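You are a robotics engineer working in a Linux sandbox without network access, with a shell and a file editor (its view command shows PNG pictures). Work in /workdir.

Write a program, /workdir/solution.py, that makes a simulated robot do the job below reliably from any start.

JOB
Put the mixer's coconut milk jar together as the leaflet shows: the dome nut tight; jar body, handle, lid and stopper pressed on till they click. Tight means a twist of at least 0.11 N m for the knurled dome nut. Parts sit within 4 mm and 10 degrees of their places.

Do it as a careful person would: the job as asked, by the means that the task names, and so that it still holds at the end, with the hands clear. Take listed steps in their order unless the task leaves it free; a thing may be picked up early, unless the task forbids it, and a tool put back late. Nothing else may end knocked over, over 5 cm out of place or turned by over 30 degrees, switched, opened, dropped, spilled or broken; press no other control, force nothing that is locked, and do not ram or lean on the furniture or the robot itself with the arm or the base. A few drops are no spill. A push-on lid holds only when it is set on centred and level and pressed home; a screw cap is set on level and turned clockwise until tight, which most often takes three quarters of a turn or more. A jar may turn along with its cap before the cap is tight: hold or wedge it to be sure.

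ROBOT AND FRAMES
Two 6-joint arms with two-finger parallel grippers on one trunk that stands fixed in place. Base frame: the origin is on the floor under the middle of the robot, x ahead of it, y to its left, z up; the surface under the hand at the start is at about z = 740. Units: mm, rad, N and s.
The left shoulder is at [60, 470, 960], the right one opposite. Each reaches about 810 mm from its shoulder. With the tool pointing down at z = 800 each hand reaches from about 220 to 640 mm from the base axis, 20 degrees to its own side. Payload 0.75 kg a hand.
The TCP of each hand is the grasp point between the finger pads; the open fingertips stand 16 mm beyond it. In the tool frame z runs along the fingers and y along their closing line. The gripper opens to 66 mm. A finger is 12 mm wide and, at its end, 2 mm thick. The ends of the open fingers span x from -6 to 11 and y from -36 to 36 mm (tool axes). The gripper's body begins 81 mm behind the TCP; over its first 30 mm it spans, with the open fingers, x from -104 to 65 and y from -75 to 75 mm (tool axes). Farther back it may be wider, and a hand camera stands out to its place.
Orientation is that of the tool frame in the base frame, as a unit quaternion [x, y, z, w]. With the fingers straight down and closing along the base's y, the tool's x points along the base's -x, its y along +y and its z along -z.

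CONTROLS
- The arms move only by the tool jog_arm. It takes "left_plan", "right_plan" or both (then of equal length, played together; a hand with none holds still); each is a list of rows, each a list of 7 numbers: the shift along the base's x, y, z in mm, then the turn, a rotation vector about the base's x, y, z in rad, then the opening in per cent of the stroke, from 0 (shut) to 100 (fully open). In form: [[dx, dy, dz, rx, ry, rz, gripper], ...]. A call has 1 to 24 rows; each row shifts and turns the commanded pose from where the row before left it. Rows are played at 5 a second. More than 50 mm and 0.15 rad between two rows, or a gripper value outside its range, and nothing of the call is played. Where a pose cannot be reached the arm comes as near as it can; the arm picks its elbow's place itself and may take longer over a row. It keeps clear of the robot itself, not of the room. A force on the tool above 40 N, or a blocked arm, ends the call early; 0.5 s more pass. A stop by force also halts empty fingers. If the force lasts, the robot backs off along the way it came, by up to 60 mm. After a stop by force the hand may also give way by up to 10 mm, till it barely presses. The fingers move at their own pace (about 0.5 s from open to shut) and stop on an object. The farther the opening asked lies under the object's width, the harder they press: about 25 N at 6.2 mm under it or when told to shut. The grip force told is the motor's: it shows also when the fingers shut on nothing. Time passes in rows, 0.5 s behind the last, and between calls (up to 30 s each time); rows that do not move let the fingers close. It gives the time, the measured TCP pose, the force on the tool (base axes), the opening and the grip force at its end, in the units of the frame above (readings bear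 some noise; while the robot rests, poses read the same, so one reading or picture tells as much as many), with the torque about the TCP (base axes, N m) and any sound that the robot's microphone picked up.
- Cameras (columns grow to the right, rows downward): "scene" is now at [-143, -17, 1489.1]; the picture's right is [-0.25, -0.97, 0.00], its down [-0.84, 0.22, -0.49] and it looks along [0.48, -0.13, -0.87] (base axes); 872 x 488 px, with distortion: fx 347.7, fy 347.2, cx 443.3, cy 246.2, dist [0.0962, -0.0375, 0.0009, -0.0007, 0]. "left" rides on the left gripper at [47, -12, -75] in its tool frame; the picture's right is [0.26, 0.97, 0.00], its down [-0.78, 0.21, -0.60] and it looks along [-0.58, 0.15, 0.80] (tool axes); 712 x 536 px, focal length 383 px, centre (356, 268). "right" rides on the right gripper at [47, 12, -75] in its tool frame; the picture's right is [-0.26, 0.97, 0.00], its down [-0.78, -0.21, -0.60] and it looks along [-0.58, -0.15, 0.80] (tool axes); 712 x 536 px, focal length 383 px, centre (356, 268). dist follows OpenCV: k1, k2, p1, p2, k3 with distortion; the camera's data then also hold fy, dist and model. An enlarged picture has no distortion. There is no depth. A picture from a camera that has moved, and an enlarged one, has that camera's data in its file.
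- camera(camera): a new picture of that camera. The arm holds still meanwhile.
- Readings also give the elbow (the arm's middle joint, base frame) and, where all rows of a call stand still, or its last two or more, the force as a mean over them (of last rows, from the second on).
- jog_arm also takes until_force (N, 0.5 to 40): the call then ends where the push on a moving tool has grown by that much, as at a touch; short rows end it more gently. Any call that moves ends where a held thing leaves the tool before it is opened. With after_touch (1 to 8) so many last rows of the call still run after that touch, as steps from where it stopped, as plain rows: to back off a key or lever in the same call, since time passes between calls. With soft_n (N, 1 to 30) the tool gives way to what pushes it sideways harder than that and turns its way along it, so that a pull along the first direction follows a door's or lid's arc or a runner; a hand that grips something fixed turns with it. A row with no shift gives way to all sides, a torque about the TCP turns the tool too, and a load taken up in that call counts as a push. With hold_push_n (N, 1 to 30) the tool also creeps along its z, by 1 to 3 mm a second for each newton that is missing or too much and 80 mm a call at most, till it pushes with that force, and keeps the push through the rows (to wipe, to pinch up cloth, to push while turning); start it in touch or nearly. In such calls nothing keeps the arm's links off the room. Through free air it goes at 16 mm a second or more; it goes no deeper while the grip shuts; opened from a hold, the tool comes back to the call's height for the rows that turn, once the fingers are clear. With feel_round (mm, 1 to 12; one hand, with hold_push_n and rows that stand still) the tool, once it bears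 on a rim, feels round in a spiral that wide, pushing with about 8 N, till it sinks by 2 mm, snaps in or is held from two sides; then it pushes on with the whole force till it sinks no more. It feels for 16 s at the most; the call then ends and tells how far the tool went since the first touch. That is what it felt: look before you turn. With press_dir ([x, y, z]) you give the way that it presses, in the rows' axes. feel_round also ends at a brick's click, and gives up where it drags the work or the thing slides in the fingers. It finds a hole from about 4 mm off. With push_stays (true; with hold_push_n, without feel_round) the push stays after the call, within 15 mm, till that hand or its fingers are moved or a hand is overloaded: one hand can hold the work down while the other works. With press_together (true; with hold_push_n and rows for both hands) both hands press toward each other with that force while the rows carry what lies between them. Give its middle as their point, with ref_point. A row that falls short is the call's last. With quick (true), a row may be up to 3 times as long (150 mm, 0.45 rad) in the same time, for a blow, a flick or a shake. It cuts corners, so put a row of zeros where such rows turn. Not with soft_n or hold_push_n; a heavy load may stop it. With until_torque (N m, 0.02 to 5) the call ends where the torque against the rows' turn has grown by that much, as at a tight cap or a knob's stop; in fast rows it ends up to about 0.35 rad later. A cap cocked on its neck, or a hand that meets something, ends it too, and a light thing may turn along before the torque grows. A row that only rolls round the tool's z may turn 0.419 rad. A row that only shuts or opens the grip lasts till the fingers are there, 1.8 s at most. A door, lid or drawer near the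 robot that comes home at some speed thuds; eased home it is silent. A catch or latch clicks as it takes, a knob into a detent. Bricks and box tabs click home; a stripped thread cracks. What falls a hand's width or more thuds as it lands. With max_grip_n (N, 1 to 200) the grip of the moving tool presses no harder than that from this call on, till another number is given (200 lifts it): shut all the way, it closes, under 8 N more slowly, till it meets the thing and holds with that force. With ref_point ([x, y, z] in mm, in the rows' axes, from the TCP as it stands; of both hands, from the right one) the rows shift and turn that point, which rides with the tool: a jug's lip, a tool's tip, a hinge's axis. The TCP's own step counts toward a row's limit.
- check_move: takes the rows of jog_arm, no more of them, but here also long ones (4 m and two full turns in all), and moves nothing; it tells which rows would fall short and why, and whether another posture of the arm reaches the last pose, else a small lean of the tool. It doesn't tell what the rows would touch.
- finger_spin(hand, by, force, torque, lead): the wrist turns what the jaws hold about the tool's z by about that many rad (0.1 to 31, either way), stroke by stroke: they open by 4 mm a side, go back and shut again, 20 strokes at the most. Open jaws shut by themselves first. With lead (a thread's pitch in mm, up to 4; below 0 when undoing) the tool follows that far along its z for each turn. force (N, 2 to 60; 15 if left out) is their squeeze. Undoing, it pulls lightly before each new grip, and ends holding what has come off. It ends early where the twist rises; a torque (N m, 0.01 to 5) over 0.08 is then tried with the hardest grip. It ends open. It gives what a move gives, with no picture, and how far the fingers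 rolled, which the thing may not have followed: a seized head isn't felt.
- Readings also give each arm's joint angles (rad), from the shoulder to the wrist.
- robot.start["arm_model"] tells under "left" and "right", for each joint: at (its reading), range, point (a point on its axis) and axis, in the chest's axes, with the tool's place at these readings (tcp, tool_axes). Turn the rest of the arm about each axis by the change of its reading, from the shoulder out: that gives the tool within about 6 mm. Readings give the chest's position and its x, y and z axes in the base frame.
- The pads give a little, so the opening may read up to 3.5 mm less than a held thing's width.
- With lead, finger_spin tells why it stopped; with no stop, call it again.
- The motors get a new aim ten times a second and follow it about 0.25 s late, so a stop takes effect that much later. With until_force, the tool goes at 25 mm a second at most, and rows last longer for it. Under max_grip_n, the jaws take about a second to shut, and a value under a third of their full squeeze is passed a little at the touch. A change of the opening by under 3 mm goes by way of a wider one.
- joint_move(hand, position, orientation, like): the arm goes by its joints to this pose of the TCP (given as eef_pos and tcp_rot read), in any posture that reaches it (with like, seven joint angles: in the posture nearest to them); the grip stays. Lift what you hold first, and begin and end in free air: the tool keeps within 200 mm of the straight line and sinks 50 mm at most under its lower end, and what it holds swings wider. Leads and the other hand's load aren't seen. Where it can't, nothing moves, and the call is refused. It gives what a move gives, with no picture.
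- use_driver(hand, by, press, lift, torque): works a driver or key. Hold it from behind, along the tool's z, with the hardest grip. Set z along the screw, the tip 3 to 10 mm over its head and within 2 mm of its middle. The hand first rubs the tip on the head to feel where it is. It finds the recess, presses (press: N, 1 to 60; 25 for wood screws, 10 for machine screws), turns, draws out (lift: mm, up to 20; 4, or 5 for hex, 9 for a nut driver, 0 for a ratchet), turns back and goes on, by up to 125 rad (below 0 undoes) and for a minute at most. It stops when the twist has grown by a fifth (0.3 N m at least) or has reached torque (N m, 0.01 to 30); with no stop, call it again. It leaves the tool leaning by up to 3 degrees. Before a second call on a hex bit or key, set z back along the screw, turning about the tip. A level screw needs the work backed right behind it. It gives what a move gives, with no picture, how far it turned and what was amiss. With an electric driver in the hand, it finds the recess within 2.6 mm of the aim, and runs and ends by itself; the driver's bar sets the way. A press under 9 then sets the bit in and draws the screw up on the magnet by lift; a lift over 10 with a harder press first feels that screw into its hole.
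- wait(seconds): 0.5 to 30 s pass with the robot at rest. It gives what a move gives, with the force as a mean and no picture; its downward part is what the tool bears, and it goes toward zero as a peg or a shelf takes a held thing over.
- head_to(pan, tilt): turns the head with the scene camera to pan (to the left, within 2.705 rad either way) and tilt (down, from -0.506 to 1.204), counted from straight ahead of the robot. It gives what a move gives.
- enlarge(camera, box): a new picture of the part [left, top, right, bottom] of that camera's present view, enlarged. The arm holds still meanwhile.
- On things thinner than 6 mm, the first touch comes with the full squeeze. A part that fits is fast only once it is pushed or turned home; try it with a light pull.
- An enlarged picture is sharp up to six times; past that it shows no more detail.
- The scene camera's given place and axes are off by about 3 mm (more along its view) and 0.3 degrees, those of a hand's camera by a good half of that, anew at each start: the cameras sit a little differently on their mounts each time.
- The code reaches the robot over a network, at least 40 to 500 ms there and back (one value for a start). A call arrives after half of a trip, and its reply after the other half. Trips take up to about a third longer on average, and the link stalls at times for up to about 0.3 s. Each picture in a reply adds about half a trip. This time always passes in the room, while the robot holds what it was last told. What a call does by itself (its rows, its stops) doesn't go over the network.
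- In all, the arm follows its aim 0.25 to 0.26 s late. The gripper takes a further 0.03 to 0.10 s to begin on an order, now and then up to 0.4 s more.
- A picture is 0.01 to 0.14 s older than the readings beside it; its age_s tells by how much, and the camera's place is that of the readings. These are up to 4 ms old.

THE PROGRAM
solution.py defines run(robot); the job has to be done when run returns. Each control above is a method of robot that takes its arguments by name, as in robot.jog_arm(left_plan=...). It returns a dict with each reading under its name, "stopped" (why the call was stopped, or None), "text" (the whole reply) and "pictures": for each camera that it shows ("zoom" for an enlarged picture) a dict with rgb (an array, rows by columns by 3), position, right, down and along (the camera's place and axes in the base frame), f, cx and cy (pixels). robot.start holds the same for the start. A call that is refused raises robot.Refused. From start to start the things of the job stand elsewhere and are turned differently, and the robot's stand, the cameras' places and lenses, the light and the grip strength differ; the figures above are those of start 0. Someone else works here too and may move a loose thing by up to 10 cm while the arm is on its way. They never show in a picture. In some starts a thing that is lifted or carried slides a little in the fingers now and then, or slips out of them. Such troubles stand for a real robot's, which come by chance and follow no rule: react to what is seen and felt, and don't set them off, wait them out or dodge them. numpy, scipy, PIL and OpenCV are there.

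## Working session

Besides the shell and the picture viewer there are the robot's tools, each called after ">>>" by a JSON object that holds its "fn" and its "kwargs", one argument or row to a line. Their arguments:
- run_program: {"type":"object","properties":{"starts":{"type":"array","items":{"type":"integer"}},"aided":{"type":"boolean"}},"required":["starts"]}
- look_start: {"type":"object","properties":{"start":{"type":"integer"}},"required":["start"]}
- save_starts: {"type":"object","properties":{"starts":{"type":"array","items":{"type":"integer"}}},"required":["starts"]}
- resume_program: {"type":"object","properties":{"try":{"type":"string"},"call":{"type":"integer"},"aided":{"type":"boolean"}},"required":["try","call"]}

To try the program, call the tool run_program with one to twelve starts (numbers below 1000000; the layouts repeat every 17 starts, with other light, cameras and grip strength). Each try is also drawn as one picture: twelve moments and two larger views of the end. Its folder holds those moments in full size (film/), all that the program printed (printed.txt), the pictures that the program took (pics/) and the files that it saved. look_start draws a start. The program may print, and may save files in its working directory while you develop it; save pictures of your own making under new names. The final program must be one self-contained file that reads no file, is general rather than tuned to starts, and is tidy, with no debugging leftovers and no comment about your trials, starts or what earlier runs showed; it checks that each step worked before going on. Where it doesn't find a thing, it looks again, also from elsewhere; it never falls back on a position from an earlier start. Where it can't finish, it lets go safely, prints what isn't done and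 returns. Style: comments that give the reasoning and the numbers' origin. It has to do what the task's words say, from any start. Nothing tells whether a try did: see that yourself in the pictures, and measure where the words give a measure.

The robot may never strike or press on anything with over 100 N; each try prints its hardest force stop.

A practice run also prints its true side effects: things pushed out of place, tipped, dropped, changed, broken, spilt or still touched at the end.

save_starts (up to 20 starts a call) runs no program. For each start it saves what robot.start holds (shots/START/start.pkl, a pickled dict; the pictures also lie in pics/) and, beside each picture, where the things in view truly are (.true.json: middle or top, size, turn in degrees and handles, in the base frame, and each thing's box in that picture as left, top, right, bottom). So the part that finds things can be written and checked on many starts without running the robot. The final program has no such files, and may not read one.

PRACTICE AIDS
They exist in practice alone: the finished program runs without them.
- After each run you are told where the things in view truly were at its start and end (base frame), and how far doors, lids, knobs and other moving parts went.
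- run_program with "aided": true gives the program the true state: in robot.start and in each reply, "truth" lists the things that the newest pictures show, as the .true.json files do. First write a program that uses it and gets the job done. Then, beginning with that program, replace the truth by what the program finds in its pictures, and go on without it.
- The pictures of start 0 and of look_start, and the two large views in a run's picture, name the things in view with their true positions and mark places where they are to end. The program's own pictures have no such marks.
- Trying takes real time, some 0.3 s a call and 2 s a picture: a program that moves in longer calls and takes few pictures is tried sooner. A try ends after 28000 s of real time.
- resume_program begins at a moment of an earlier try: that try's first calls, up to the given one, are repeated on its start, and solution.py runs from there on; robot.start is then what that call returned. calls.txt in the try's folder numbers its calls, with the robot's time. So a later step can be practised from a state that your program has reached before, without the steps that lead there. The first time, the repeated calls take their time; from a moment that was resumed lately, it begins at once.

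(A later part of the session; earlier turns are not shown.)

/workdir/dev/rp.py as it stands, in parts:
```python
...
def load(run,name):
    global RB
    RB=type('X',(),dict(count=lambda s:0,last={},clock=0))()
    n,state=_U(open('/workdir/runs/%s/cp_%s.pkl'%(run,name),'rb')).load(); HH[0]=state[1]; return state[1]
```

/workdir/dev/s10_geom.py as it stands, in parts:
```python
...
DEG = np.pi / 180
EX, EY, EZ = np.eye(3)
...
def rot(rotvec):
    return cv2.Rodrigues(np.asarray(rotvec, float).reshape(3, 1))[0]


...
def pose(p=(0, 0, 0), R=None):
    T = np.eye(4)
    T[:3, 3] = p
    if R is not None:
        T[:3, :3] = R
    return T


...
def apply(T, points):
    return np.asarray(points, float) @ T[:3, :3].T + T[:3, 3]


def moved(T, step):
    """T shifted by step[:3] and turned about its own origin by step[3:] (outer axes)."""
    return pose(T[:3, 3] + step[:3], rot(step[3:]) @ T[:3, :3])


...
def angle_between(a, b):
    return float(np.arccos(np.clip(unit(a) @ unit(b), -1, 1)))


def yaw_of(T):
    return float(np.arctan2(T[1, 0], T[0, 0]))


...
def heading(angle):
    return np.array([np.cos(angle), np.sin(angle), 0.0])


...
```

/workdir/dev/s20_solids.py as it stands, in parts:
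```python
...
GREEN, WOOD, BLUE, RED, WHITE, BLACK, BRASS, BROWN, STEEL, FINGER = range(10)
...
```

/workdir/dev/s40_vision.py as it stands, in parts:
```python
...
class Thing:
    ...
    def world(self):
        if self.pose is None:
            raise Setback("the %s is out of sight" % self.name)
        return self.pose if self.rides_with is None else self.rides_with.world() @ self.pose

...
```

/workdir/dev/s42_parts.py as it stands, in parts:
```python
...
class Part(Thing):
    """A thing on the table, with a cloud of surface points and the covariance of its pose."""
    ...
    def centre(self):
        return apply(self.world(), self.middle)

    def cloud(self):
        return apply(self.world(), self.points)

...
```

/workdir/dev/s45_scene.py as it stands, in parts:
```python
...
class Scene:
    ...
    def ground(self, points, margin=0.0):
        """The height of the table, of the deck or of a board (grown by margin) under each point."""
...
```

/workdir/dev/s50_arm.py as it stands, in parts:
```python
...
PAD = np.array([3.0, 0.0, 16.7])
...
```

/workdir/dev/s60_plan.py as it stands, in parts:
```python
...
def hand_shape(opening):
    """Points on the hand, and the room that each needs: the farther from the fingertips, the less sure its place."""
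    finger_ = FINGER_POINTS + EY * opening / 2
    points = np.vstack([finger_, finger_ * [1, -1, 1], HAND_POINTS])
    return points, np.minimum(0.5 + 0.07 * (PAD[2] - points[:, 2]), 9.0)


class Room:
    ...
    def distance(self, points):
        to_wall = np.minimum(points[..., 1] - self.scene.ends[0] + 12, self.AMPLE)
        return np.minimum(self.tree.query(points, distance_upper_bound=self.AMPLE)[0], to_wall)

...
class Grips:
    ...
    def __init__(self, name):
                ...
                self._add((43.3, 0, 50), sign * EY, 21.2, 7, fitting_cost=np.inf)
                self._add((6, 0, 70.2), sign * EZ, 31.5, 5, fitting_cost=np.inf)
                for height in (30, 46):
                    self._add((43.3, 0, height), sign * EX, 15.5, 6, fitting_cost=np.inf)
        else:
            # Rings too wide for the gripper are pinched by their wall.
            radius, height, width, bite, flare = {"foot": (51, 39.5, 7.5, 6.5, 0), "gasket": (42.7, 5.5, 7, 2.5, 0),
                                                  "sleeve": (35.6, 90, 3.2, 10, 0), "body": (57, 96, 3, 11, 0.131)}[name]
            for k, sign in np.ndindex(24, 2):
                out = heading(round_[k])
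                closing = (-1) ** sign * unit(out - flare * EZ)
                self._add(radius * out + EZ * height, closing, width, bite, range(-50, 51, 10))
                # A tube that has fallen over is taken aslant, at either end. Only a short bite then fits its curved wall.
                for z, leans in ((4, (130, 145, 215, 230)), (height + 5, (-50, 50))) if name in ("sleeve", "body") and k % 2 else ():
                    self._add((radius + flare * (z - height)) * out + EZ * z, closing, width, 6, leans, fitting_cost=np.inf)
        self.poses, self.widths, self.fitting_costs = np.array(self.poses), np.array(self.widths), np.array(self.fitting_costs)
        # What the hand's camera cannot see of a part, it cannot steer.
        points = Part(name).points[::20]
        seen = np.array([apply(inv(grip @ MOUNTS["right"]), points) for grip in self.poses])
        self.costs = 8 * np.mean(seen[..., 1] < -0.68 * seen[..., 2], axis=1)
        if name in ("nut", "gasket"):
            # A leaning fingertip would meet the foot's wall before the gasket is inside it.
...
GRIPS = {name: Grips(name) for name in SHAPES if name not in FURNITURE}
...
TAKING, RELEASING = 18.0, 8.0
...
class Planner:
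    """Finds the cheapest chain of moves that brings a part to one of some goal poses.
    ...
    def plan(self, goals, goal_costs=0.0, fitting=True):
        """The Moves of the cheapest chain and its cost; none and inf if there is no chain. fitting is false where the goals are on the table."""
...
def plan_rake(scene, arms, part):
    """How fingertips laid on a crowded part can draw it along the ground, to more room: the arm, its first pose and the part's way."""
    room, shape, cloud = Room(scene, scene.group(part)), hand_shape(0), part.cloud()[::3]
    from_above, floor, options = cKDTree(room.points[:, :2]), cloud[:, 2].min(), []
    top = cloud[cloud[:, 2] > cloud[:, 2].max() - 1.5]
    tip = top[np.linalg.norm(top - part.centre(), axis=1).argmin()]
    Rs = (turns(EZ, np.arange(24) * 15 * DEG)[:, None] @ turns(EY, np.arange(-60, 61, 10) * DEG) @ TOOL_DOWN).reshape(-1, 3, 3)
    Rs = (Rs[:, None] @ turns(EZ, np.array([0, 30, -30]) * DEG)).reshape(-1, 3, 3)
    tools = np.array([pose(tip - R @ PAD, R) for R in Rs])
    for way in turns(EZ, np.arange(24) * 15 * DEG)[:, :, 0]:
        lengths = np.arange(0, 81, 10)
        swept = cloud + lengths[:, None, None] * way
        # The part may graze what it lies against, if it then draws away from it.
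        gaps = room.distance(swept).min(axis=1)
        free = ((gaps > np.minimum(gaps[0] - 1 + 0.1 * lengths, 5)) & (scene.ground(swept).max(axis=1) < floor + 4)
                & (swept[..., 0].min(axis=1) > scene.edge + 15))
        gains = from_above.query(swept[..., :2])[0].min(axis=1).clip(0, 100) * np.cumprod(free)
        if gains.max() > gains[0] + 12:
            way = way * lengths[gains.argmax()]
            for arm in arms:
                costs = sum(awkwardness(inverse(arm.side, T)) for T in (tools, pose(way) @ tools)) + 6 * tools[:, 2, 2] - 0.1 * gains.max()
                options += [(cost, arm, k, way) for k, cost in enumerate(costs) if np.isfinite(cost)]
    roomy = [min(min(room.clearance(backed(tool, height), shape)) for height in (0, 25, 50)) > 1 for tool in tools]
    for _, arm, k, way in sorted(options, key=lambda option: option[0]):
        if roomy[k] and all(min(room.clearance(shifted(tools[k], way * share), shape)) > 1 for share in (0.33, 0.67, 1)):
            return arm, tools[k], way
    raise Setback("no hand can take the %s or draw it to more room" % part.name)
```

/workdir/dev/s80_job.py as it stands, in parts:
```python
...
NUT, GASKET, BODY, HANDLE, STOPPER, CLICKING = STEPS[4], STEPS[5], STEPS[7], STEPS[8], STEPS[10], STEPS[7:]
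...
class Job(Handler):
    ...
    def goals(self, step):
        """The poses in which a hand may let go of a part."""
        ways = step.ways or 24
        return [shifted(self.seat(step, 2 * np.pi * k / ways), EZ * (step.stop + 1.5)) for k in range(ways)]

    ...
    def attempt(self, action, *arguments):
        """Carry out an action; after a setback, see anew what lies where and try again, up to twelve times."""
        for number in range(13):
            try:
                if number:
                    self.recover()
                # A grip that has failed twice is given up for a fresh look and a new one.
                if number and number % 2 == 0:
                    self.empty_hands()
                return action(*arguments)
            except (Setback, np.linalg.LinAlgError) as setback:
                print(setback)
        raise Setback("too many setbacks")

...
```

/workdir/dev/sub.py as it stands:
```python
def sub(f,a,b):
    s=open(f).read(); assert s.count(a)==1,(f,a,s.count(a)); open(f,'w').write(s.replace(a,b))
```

View /tmp/m.png

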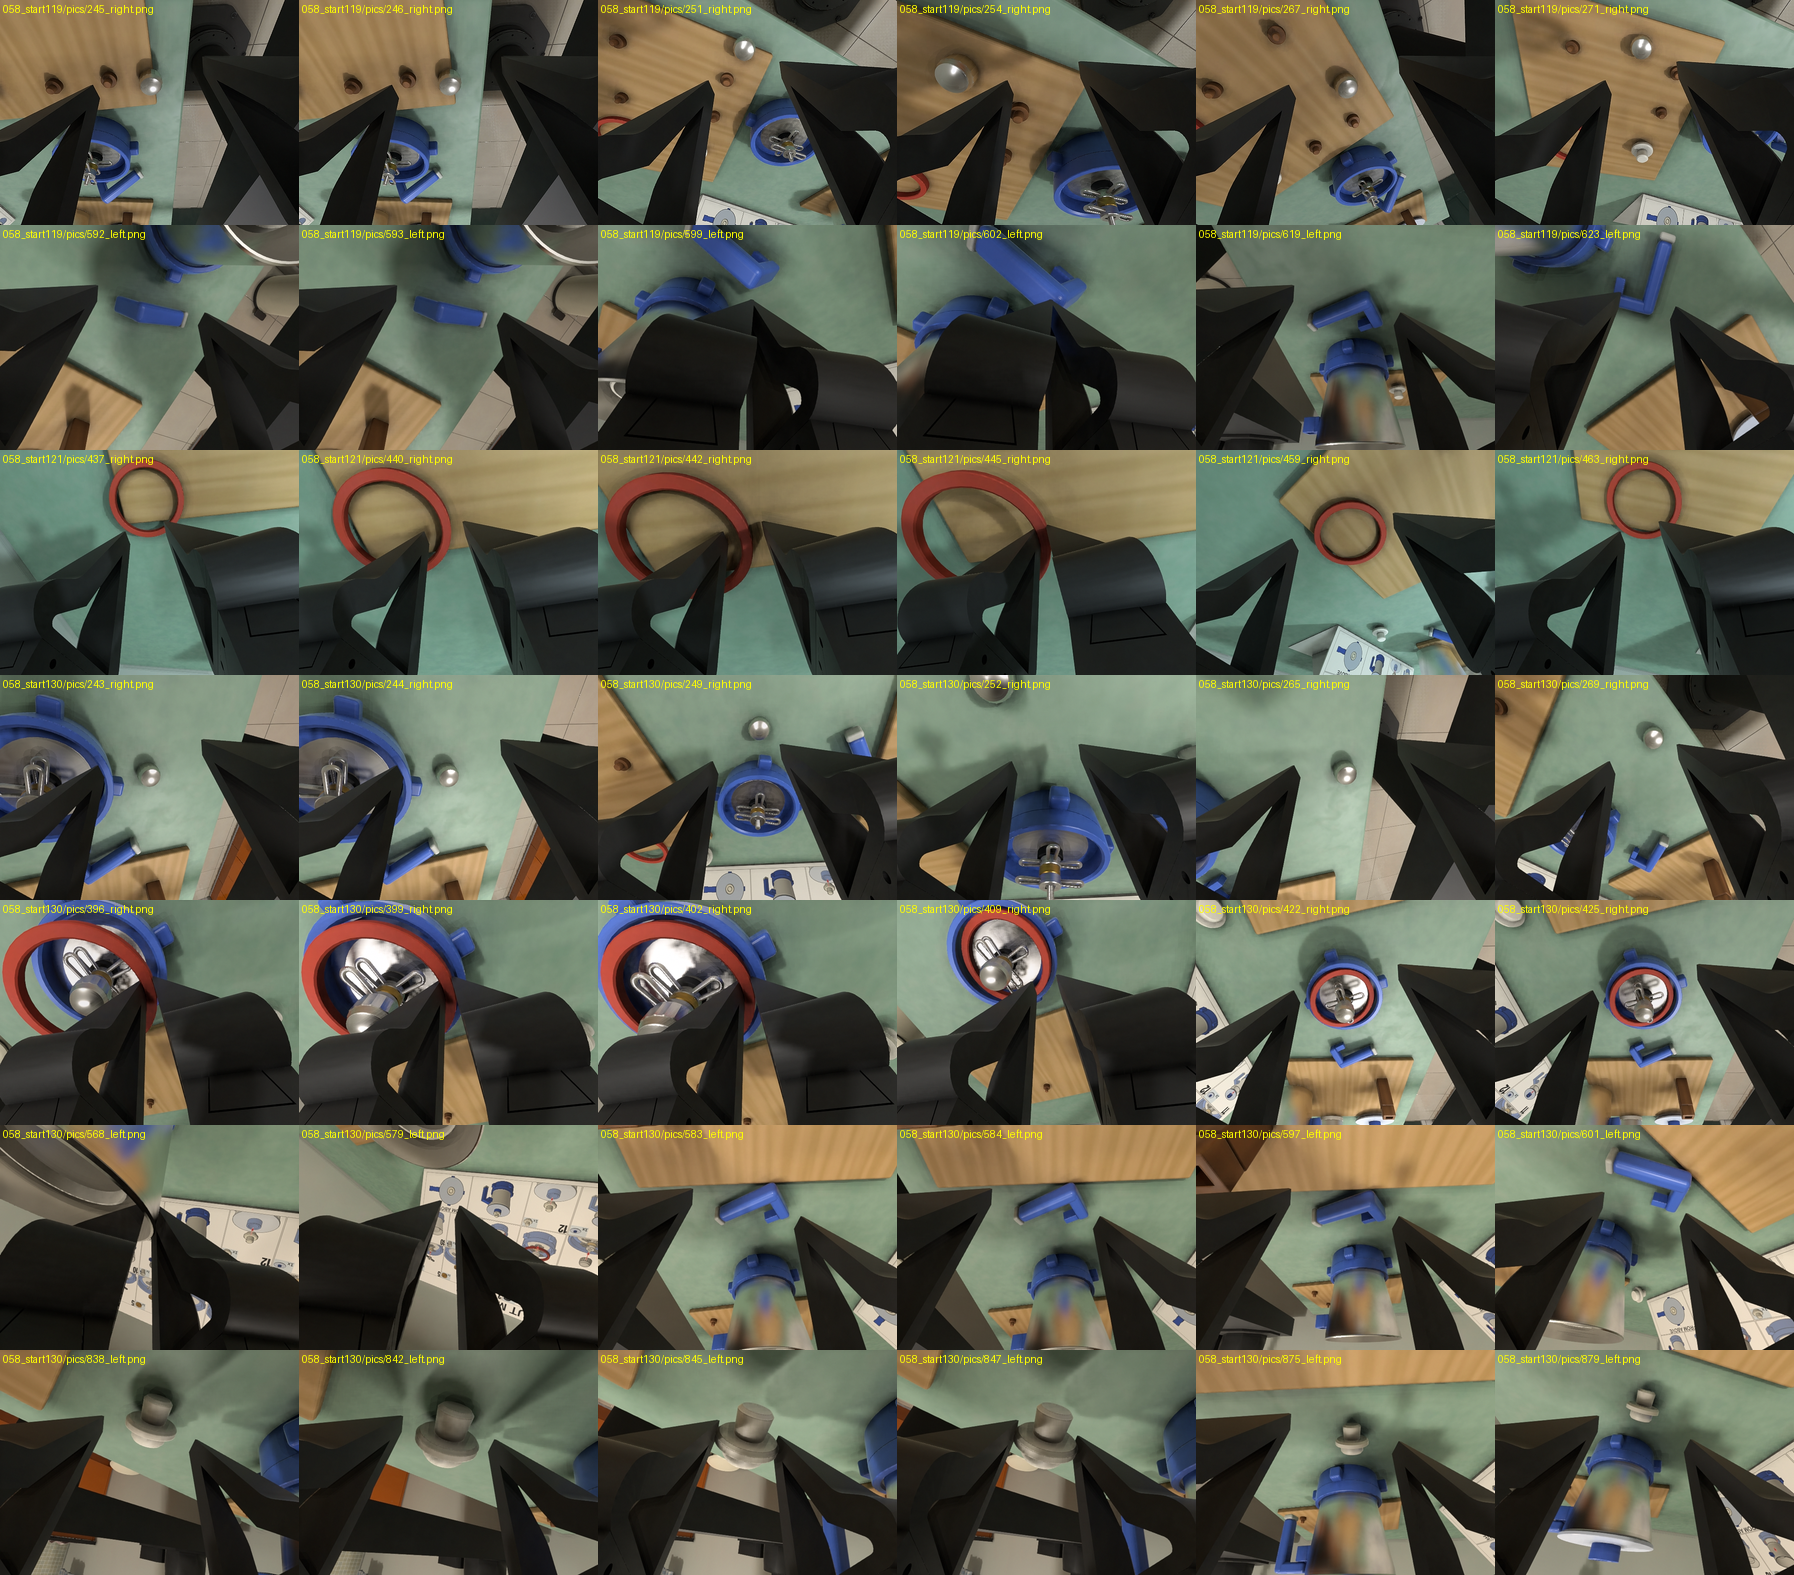

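View /tmp/m2.png

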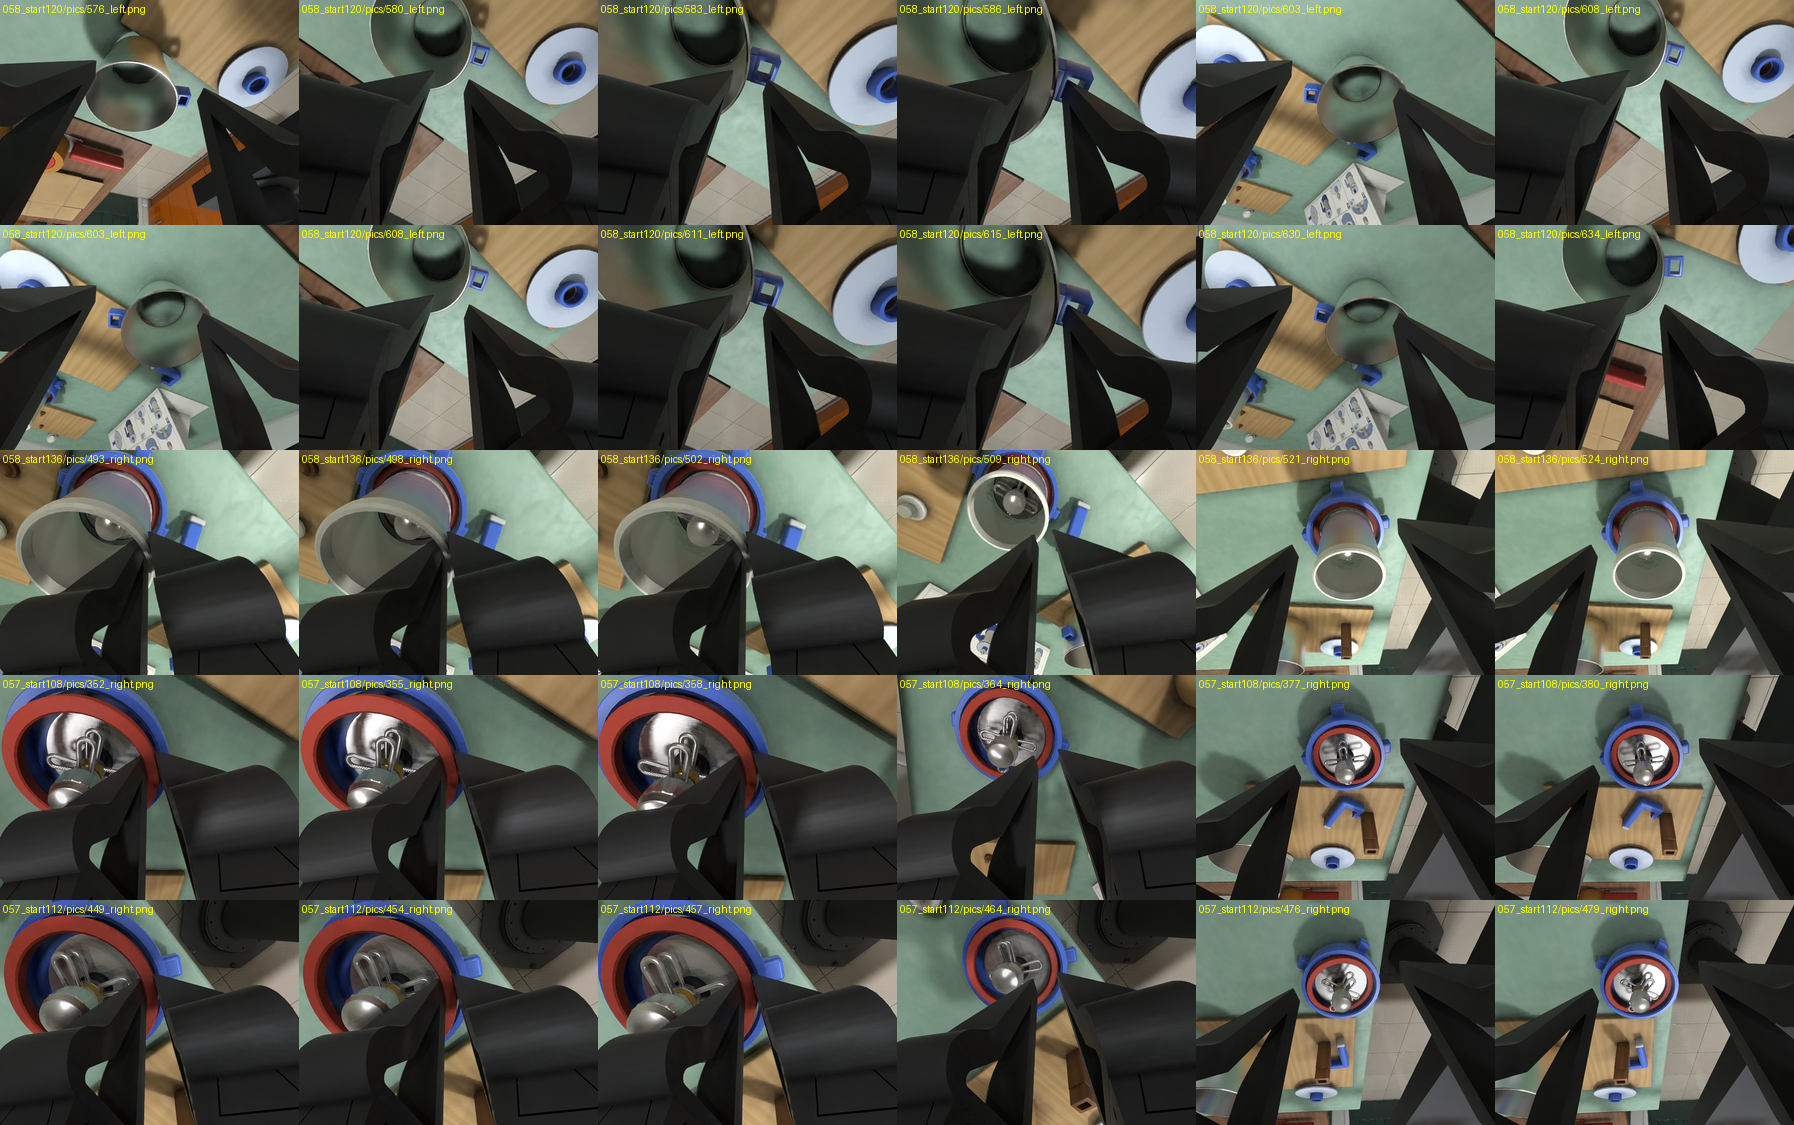

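```bash
cd /workdir/dev; cat > /tmp/r130.py <<'EOF'
exec(open('/workdir/dev/rp.py').read())
import time
H=load('056_start96','hand'); S=H.scene; h=S['handle']; foot=S['foot']
print(h.centre(),yaw_of(h.pose)/DEG,angle_between(h.pose[:3,2],EZ)/DEG, foot.pose[:3,3], yaw_of(S['body'].world())/DEG)
# body grips whose shutting fingers meet the socket
b=Part('body'); sock=cKDTree(b.points[b.materials==BLUE]); G=GRIPS['body']; own=cKDTree(b.points); bad=[]
for i,g in enumerate(G.poses):
    p,m=hand_shape(3+TAKING); ok=np.min(own.query(apply(g,p),distance_upper_bound=10)[0]-0.5*m)>=1
    d=sock.query(apply(g,hand_shape(3)[0]))[0].min()
    if ok and d<5: c=apply(g,PAD); bad.append((round(np.arctan2(c[1],c[0])/DEG),round(d,1)))
print(len(G.poses),sorted(bad))
rng=np.random.default_rng(0); h0=h.pose.copy(); f0=foot.pose.copy(); dy=-164*DEG-yaw_of(S['body'].world())
for fx,fy in ((444,-136),(440,-130),(444,-125),(459,-125),(430,-135),(444,-142),(420,-120),(450,-115)):
  for k in range(2):
    foot.pose=pose([fx,fy,f0[2,3]],rot(EZ*dy)@f0[:3,:3]); h.pose=moved(h0,np.r_[rng.normal(0,1,3),rng.normal(0,1*DEG,3)])
    mv,c=Planner(S,H.arms,h).plan(H.goals(HANDLE)); r=''
    if not mv:
        try: a,t,w=plan_rake(S,H.arms,h); r='rake %s %s'%(a.name,w.round())
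        except Setback as e: r='NO RAKE'
    print(fx,fy,round(c,1),[(m.arm.name[0],int(m.index),m.width) for m in mv],r)
EOF
OMP_NUM_THREADS=1 RP=/tmp/rp1 python3 /tmp/r130.py 2>&1 | sed 's/np.float64//g' | tail -24
```

```text
[424.22   6.81 752.94] 118.12014171685784 84.22288690443494 [ 458.67 -124.34  739.86] 178.45745681066288
672 [(-22, (2.9)), (-21, (2.3)), (-21, (2.8)), (-19, (1.3)), (-19, (1.8)), (-17, (1.3)), (-17, (1.7)), (-15, (0.6)), (-15, (1.4)), (-8, (0.6)), (-7, (1.2)), (0, (1.0)), (0, (1.0)), (7, (1.2)), (8, (0.6)), (15, (0.6)), (15, (1.4)), (17, (1.3)), (17, (1.7)), (19, (1.3)), (19, (1.8)), (21, (2.3)), (21, (2.8)), (22, (2.9))]
444 -136 35.1 [('l', 74, (31.5)), ('l', 114, (15.5)), ('r', 17, (19.6))] 
444 -136 inf [] NO RAKE
440 -130 inf [] NO RAKE
440 -130 35.0 [('l', 74, (31.5)), ('l', 114, (15.5)), ('r', 17, (19.6))] 
444 -125 inf [] NO RAKE
444 -125 35.5 [('l', 74, (31.5)), ('l', 114, (15.5)), ('r', 17, (19.6))] 
459 -125 35.1 [('l', 74, (31.5)), ('l', 114, (15.5)), ('r', 17, (19.6))] 
459 -125 inf [] NO RAKE
430 -135 35.2 [('l', 74, (31.5)), ('l', 114, (15.5)), ('r', 17, (19.6))] 
430 -135 35.1 [('l', 74, (31.5)), ('l', 114, (15.5)), ('r', 17, (19.6))] 
444 -142 35.1 [('l', 74, (31.5)), ('l', 114, (15.5)), ('r', 17, (19.6))] 
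444 -142 35.4 [('l', 74, (31.5)), ('l', 114, (15.5)), ('r', 17, (19.6))] 
420 -120 35.3 [('l', 74, (31.5)), ('l', 114, (15.5)), ('r', 17, (19.6))] 
420 -120 35.2 [('l', 74, (31.5)), ('l', 114, (15.5)), ('r', 17, (19.6))] 
450 -115 37.0 [('l', 74, (31.5)), ('l', 114, (15.5)), ('r', 17, (19.6))] 
450 -115 inf [] NO RAKE
```

```bash
cd /workdir/dev; mkdir -p old/c15b; cp s[0-9][0-9]_*.py old/c15b/; cat > /tmp/e.py <<'EOF'
from sub import sub
sub('s60_plan.py','''            for k, sign in np.ndindex(24, 2):
                out = heading(round_[k])
''','''            for k, sign in np.ndindex(24, 2):
                out = heading(round_[k])
                # Within 20 degrees of the body's socket, a finger would shut on that.
                if name == "body" and out[0] > np.cos(20 * DEG):
                    continue
''')
sub('s60_plan.py','''    from_above, floor, options = cKDTree(room.points[:, :2]), cloud[:, 2].min(), []
''','''    from_above, options = cKDTree(room.points[:, :2]), []
''')
sub('s60_plan.py','''        # The part may graze what it lies against, if it then draws away from it.
        gaps = room.distance(swept).min(axis=1)
        free = ((gaps > np.minimum(gaps[0] - 1 + 0.1 * lengths, 5)) & (scene.ground(swept).max(axis=1) < floor + 4)
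                & (swept[..., 0].min(axis=1) > scene.edge + 15))
''','''        # The part may slide along a board's edge, and graze another part if it then draws away from it.
        gaps, over_ground = room.distance(swept).min(axis=1), (swept[..., 2] - scene.ground(swept, -3)).min(axis=1)
        free = (gaps > np.minimum(gaps[0] - 1 + 0.1 * lengths, 5)) & (over_ground > -4) & (swept[..., 0].min(axis=1) > scene.edge + 15)
''')
sub('s80_job.py','''            except (Setback, np.linalg.LinAlgError) as setback:
''','''            # A fit that has too little to go by ends in a ValueError.
            except (Setback, ValueError) as setback:
''')
EOF
PYTHONPATH=. python3 /tmp/e.py; python3 -c "import numpy as np; print(np.__version__, np.linalg.LinAlgError.__mro__)"; OMP_NUM_THREADS=1 RP=/tmp/rp1 python3 /tmp/r130.py 2>&1 | sed 's/np.float64//g' | tail -24
```

```text
2.3.5 (<class 'numpy.linalg.LinAlgError'>, <class 'ValueError'>, <class 'Exception'>, <class 'BaseException'>, <class 'object'>)
[424.22   6.81 752.94] 118.12014171685784 84.22288690443494 [ 458.67 -124.34  739.86] 178.45745681066288
582 []
444 -136 35.1 [('l', 74, (31.5)), ('l', 114, (15.5)), ('r', 17, (19.6))] 
444 -136 inf [] rake left [17. 10.  0.]
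440 -130 inf [] rake left [17. 10.  0.]
440 -130 35.0 [('l', 74, (31.5)), ('l', 114, (15.5)), ('r', 17, (19.6))] 
444 -125 inf [] rake left [17. 10.  0.]
444 -125 35.5 [('l', 74, (31.5)), ('l', 114, (15.5)), ('r', 17, (19.6))] 
459 -125 35.1 [('l', 74, (31.5)), ('l', 114, (15.5)), ('r', 17, (19.6))] 
459 -125 inf [] rake left [39. 10.  0.]
430 -135 35.2 [('l', 74, (31.5)), ('l', 114, (15.5)), ('r', 17, (19.6))] 
430 -135 35.1 [('l', 74, (31.5)), ('l', 114, (15.5)), ('r', 17, (19.6))] 
444 -142 35.1 [('l', 74, (31.5)), ('l', 114, (15.5)), ('r', 17, (19.6))] 
444 -142 35.4 [('l', 74, (31.5)), ('l', 114, (15.5)), ('r', 17, (19.6))] 
420 -120 35.3 [('l', 74, (31.5)), ('l', 114, (15.5)), ('r', 17, (19.6))] 
420 -120 35.2 [('l', 74, (31.5)), ('l', 114, (15.5)), ('r', 17, (19.6))] 
450 -115 37.0 [('l', 74, (31.5)), ('l', 114, (15.5)), ('r', 17, (19.6))] 
450 -115 inf [] rake left [-70.   0.   0.]
```

```bash
cd /workdir/dev; ./fin.sh; mkdir -p old/v2; cp ../solution.py old/v2/; diff old/v1/solution.py ../solution.py; df -h /workdir | tail -1
```

```text
unused [('run', 2544), ('__getitem__', 818), ('_', 448)]
undefined {'refusal', 'setback'}
lines 2557 longest 145
1429a1430,1432
>                 # Within 20 degrees of the body's socket, a finger would shut on that.
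>                 if name == "body" and out[0] > np.cos(20 * DEG):
>                     continue
1735c1738
<     from_above, floor, options = cKDTree(room.points[:, :2]), cloud[:, 2].min(), []
---
>     from_above, options = cKDTree(room.points[:, :2]), []
1744,1747c1747,1749
<         # The part may graze what it lies against, if it then draws away from it.
<         gaps = room.distance(swept).min(axis=1)
<         free = ((gaps > np.minimum(gaps[0] - 1 + 0.1 * lengths, 5)) & (scene.ground(swept).max(axis=1) < floor + 4)
<                 & (swept[..., 0].min(axis=1) > scene.edge + 15))
---
>         # The part may slide along a board's edge, and graze another part if it then draws away from it.
>         gaps, over_ground = room.distance(swept).min(axis=1), (swept[..., 2] - scene.ground(swept, -3)).min(axis=1)
>         free = (gaps > np.minimum(gaps[0] - 1 + 0.1 * lengths, 5)) & (over_ground > -4) & (swept[..., 0].min(axis=1) > scene.edge + 15)
2517c2519,2520
<             except (Setback, np.linalg.LinAlgError) as setback:
---
>             # A fit that has too little to go by ends in a ValueError.
>             except (Setback, ValueError) as setback:
/dev/vda        252G   12G   70G  15% /
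```

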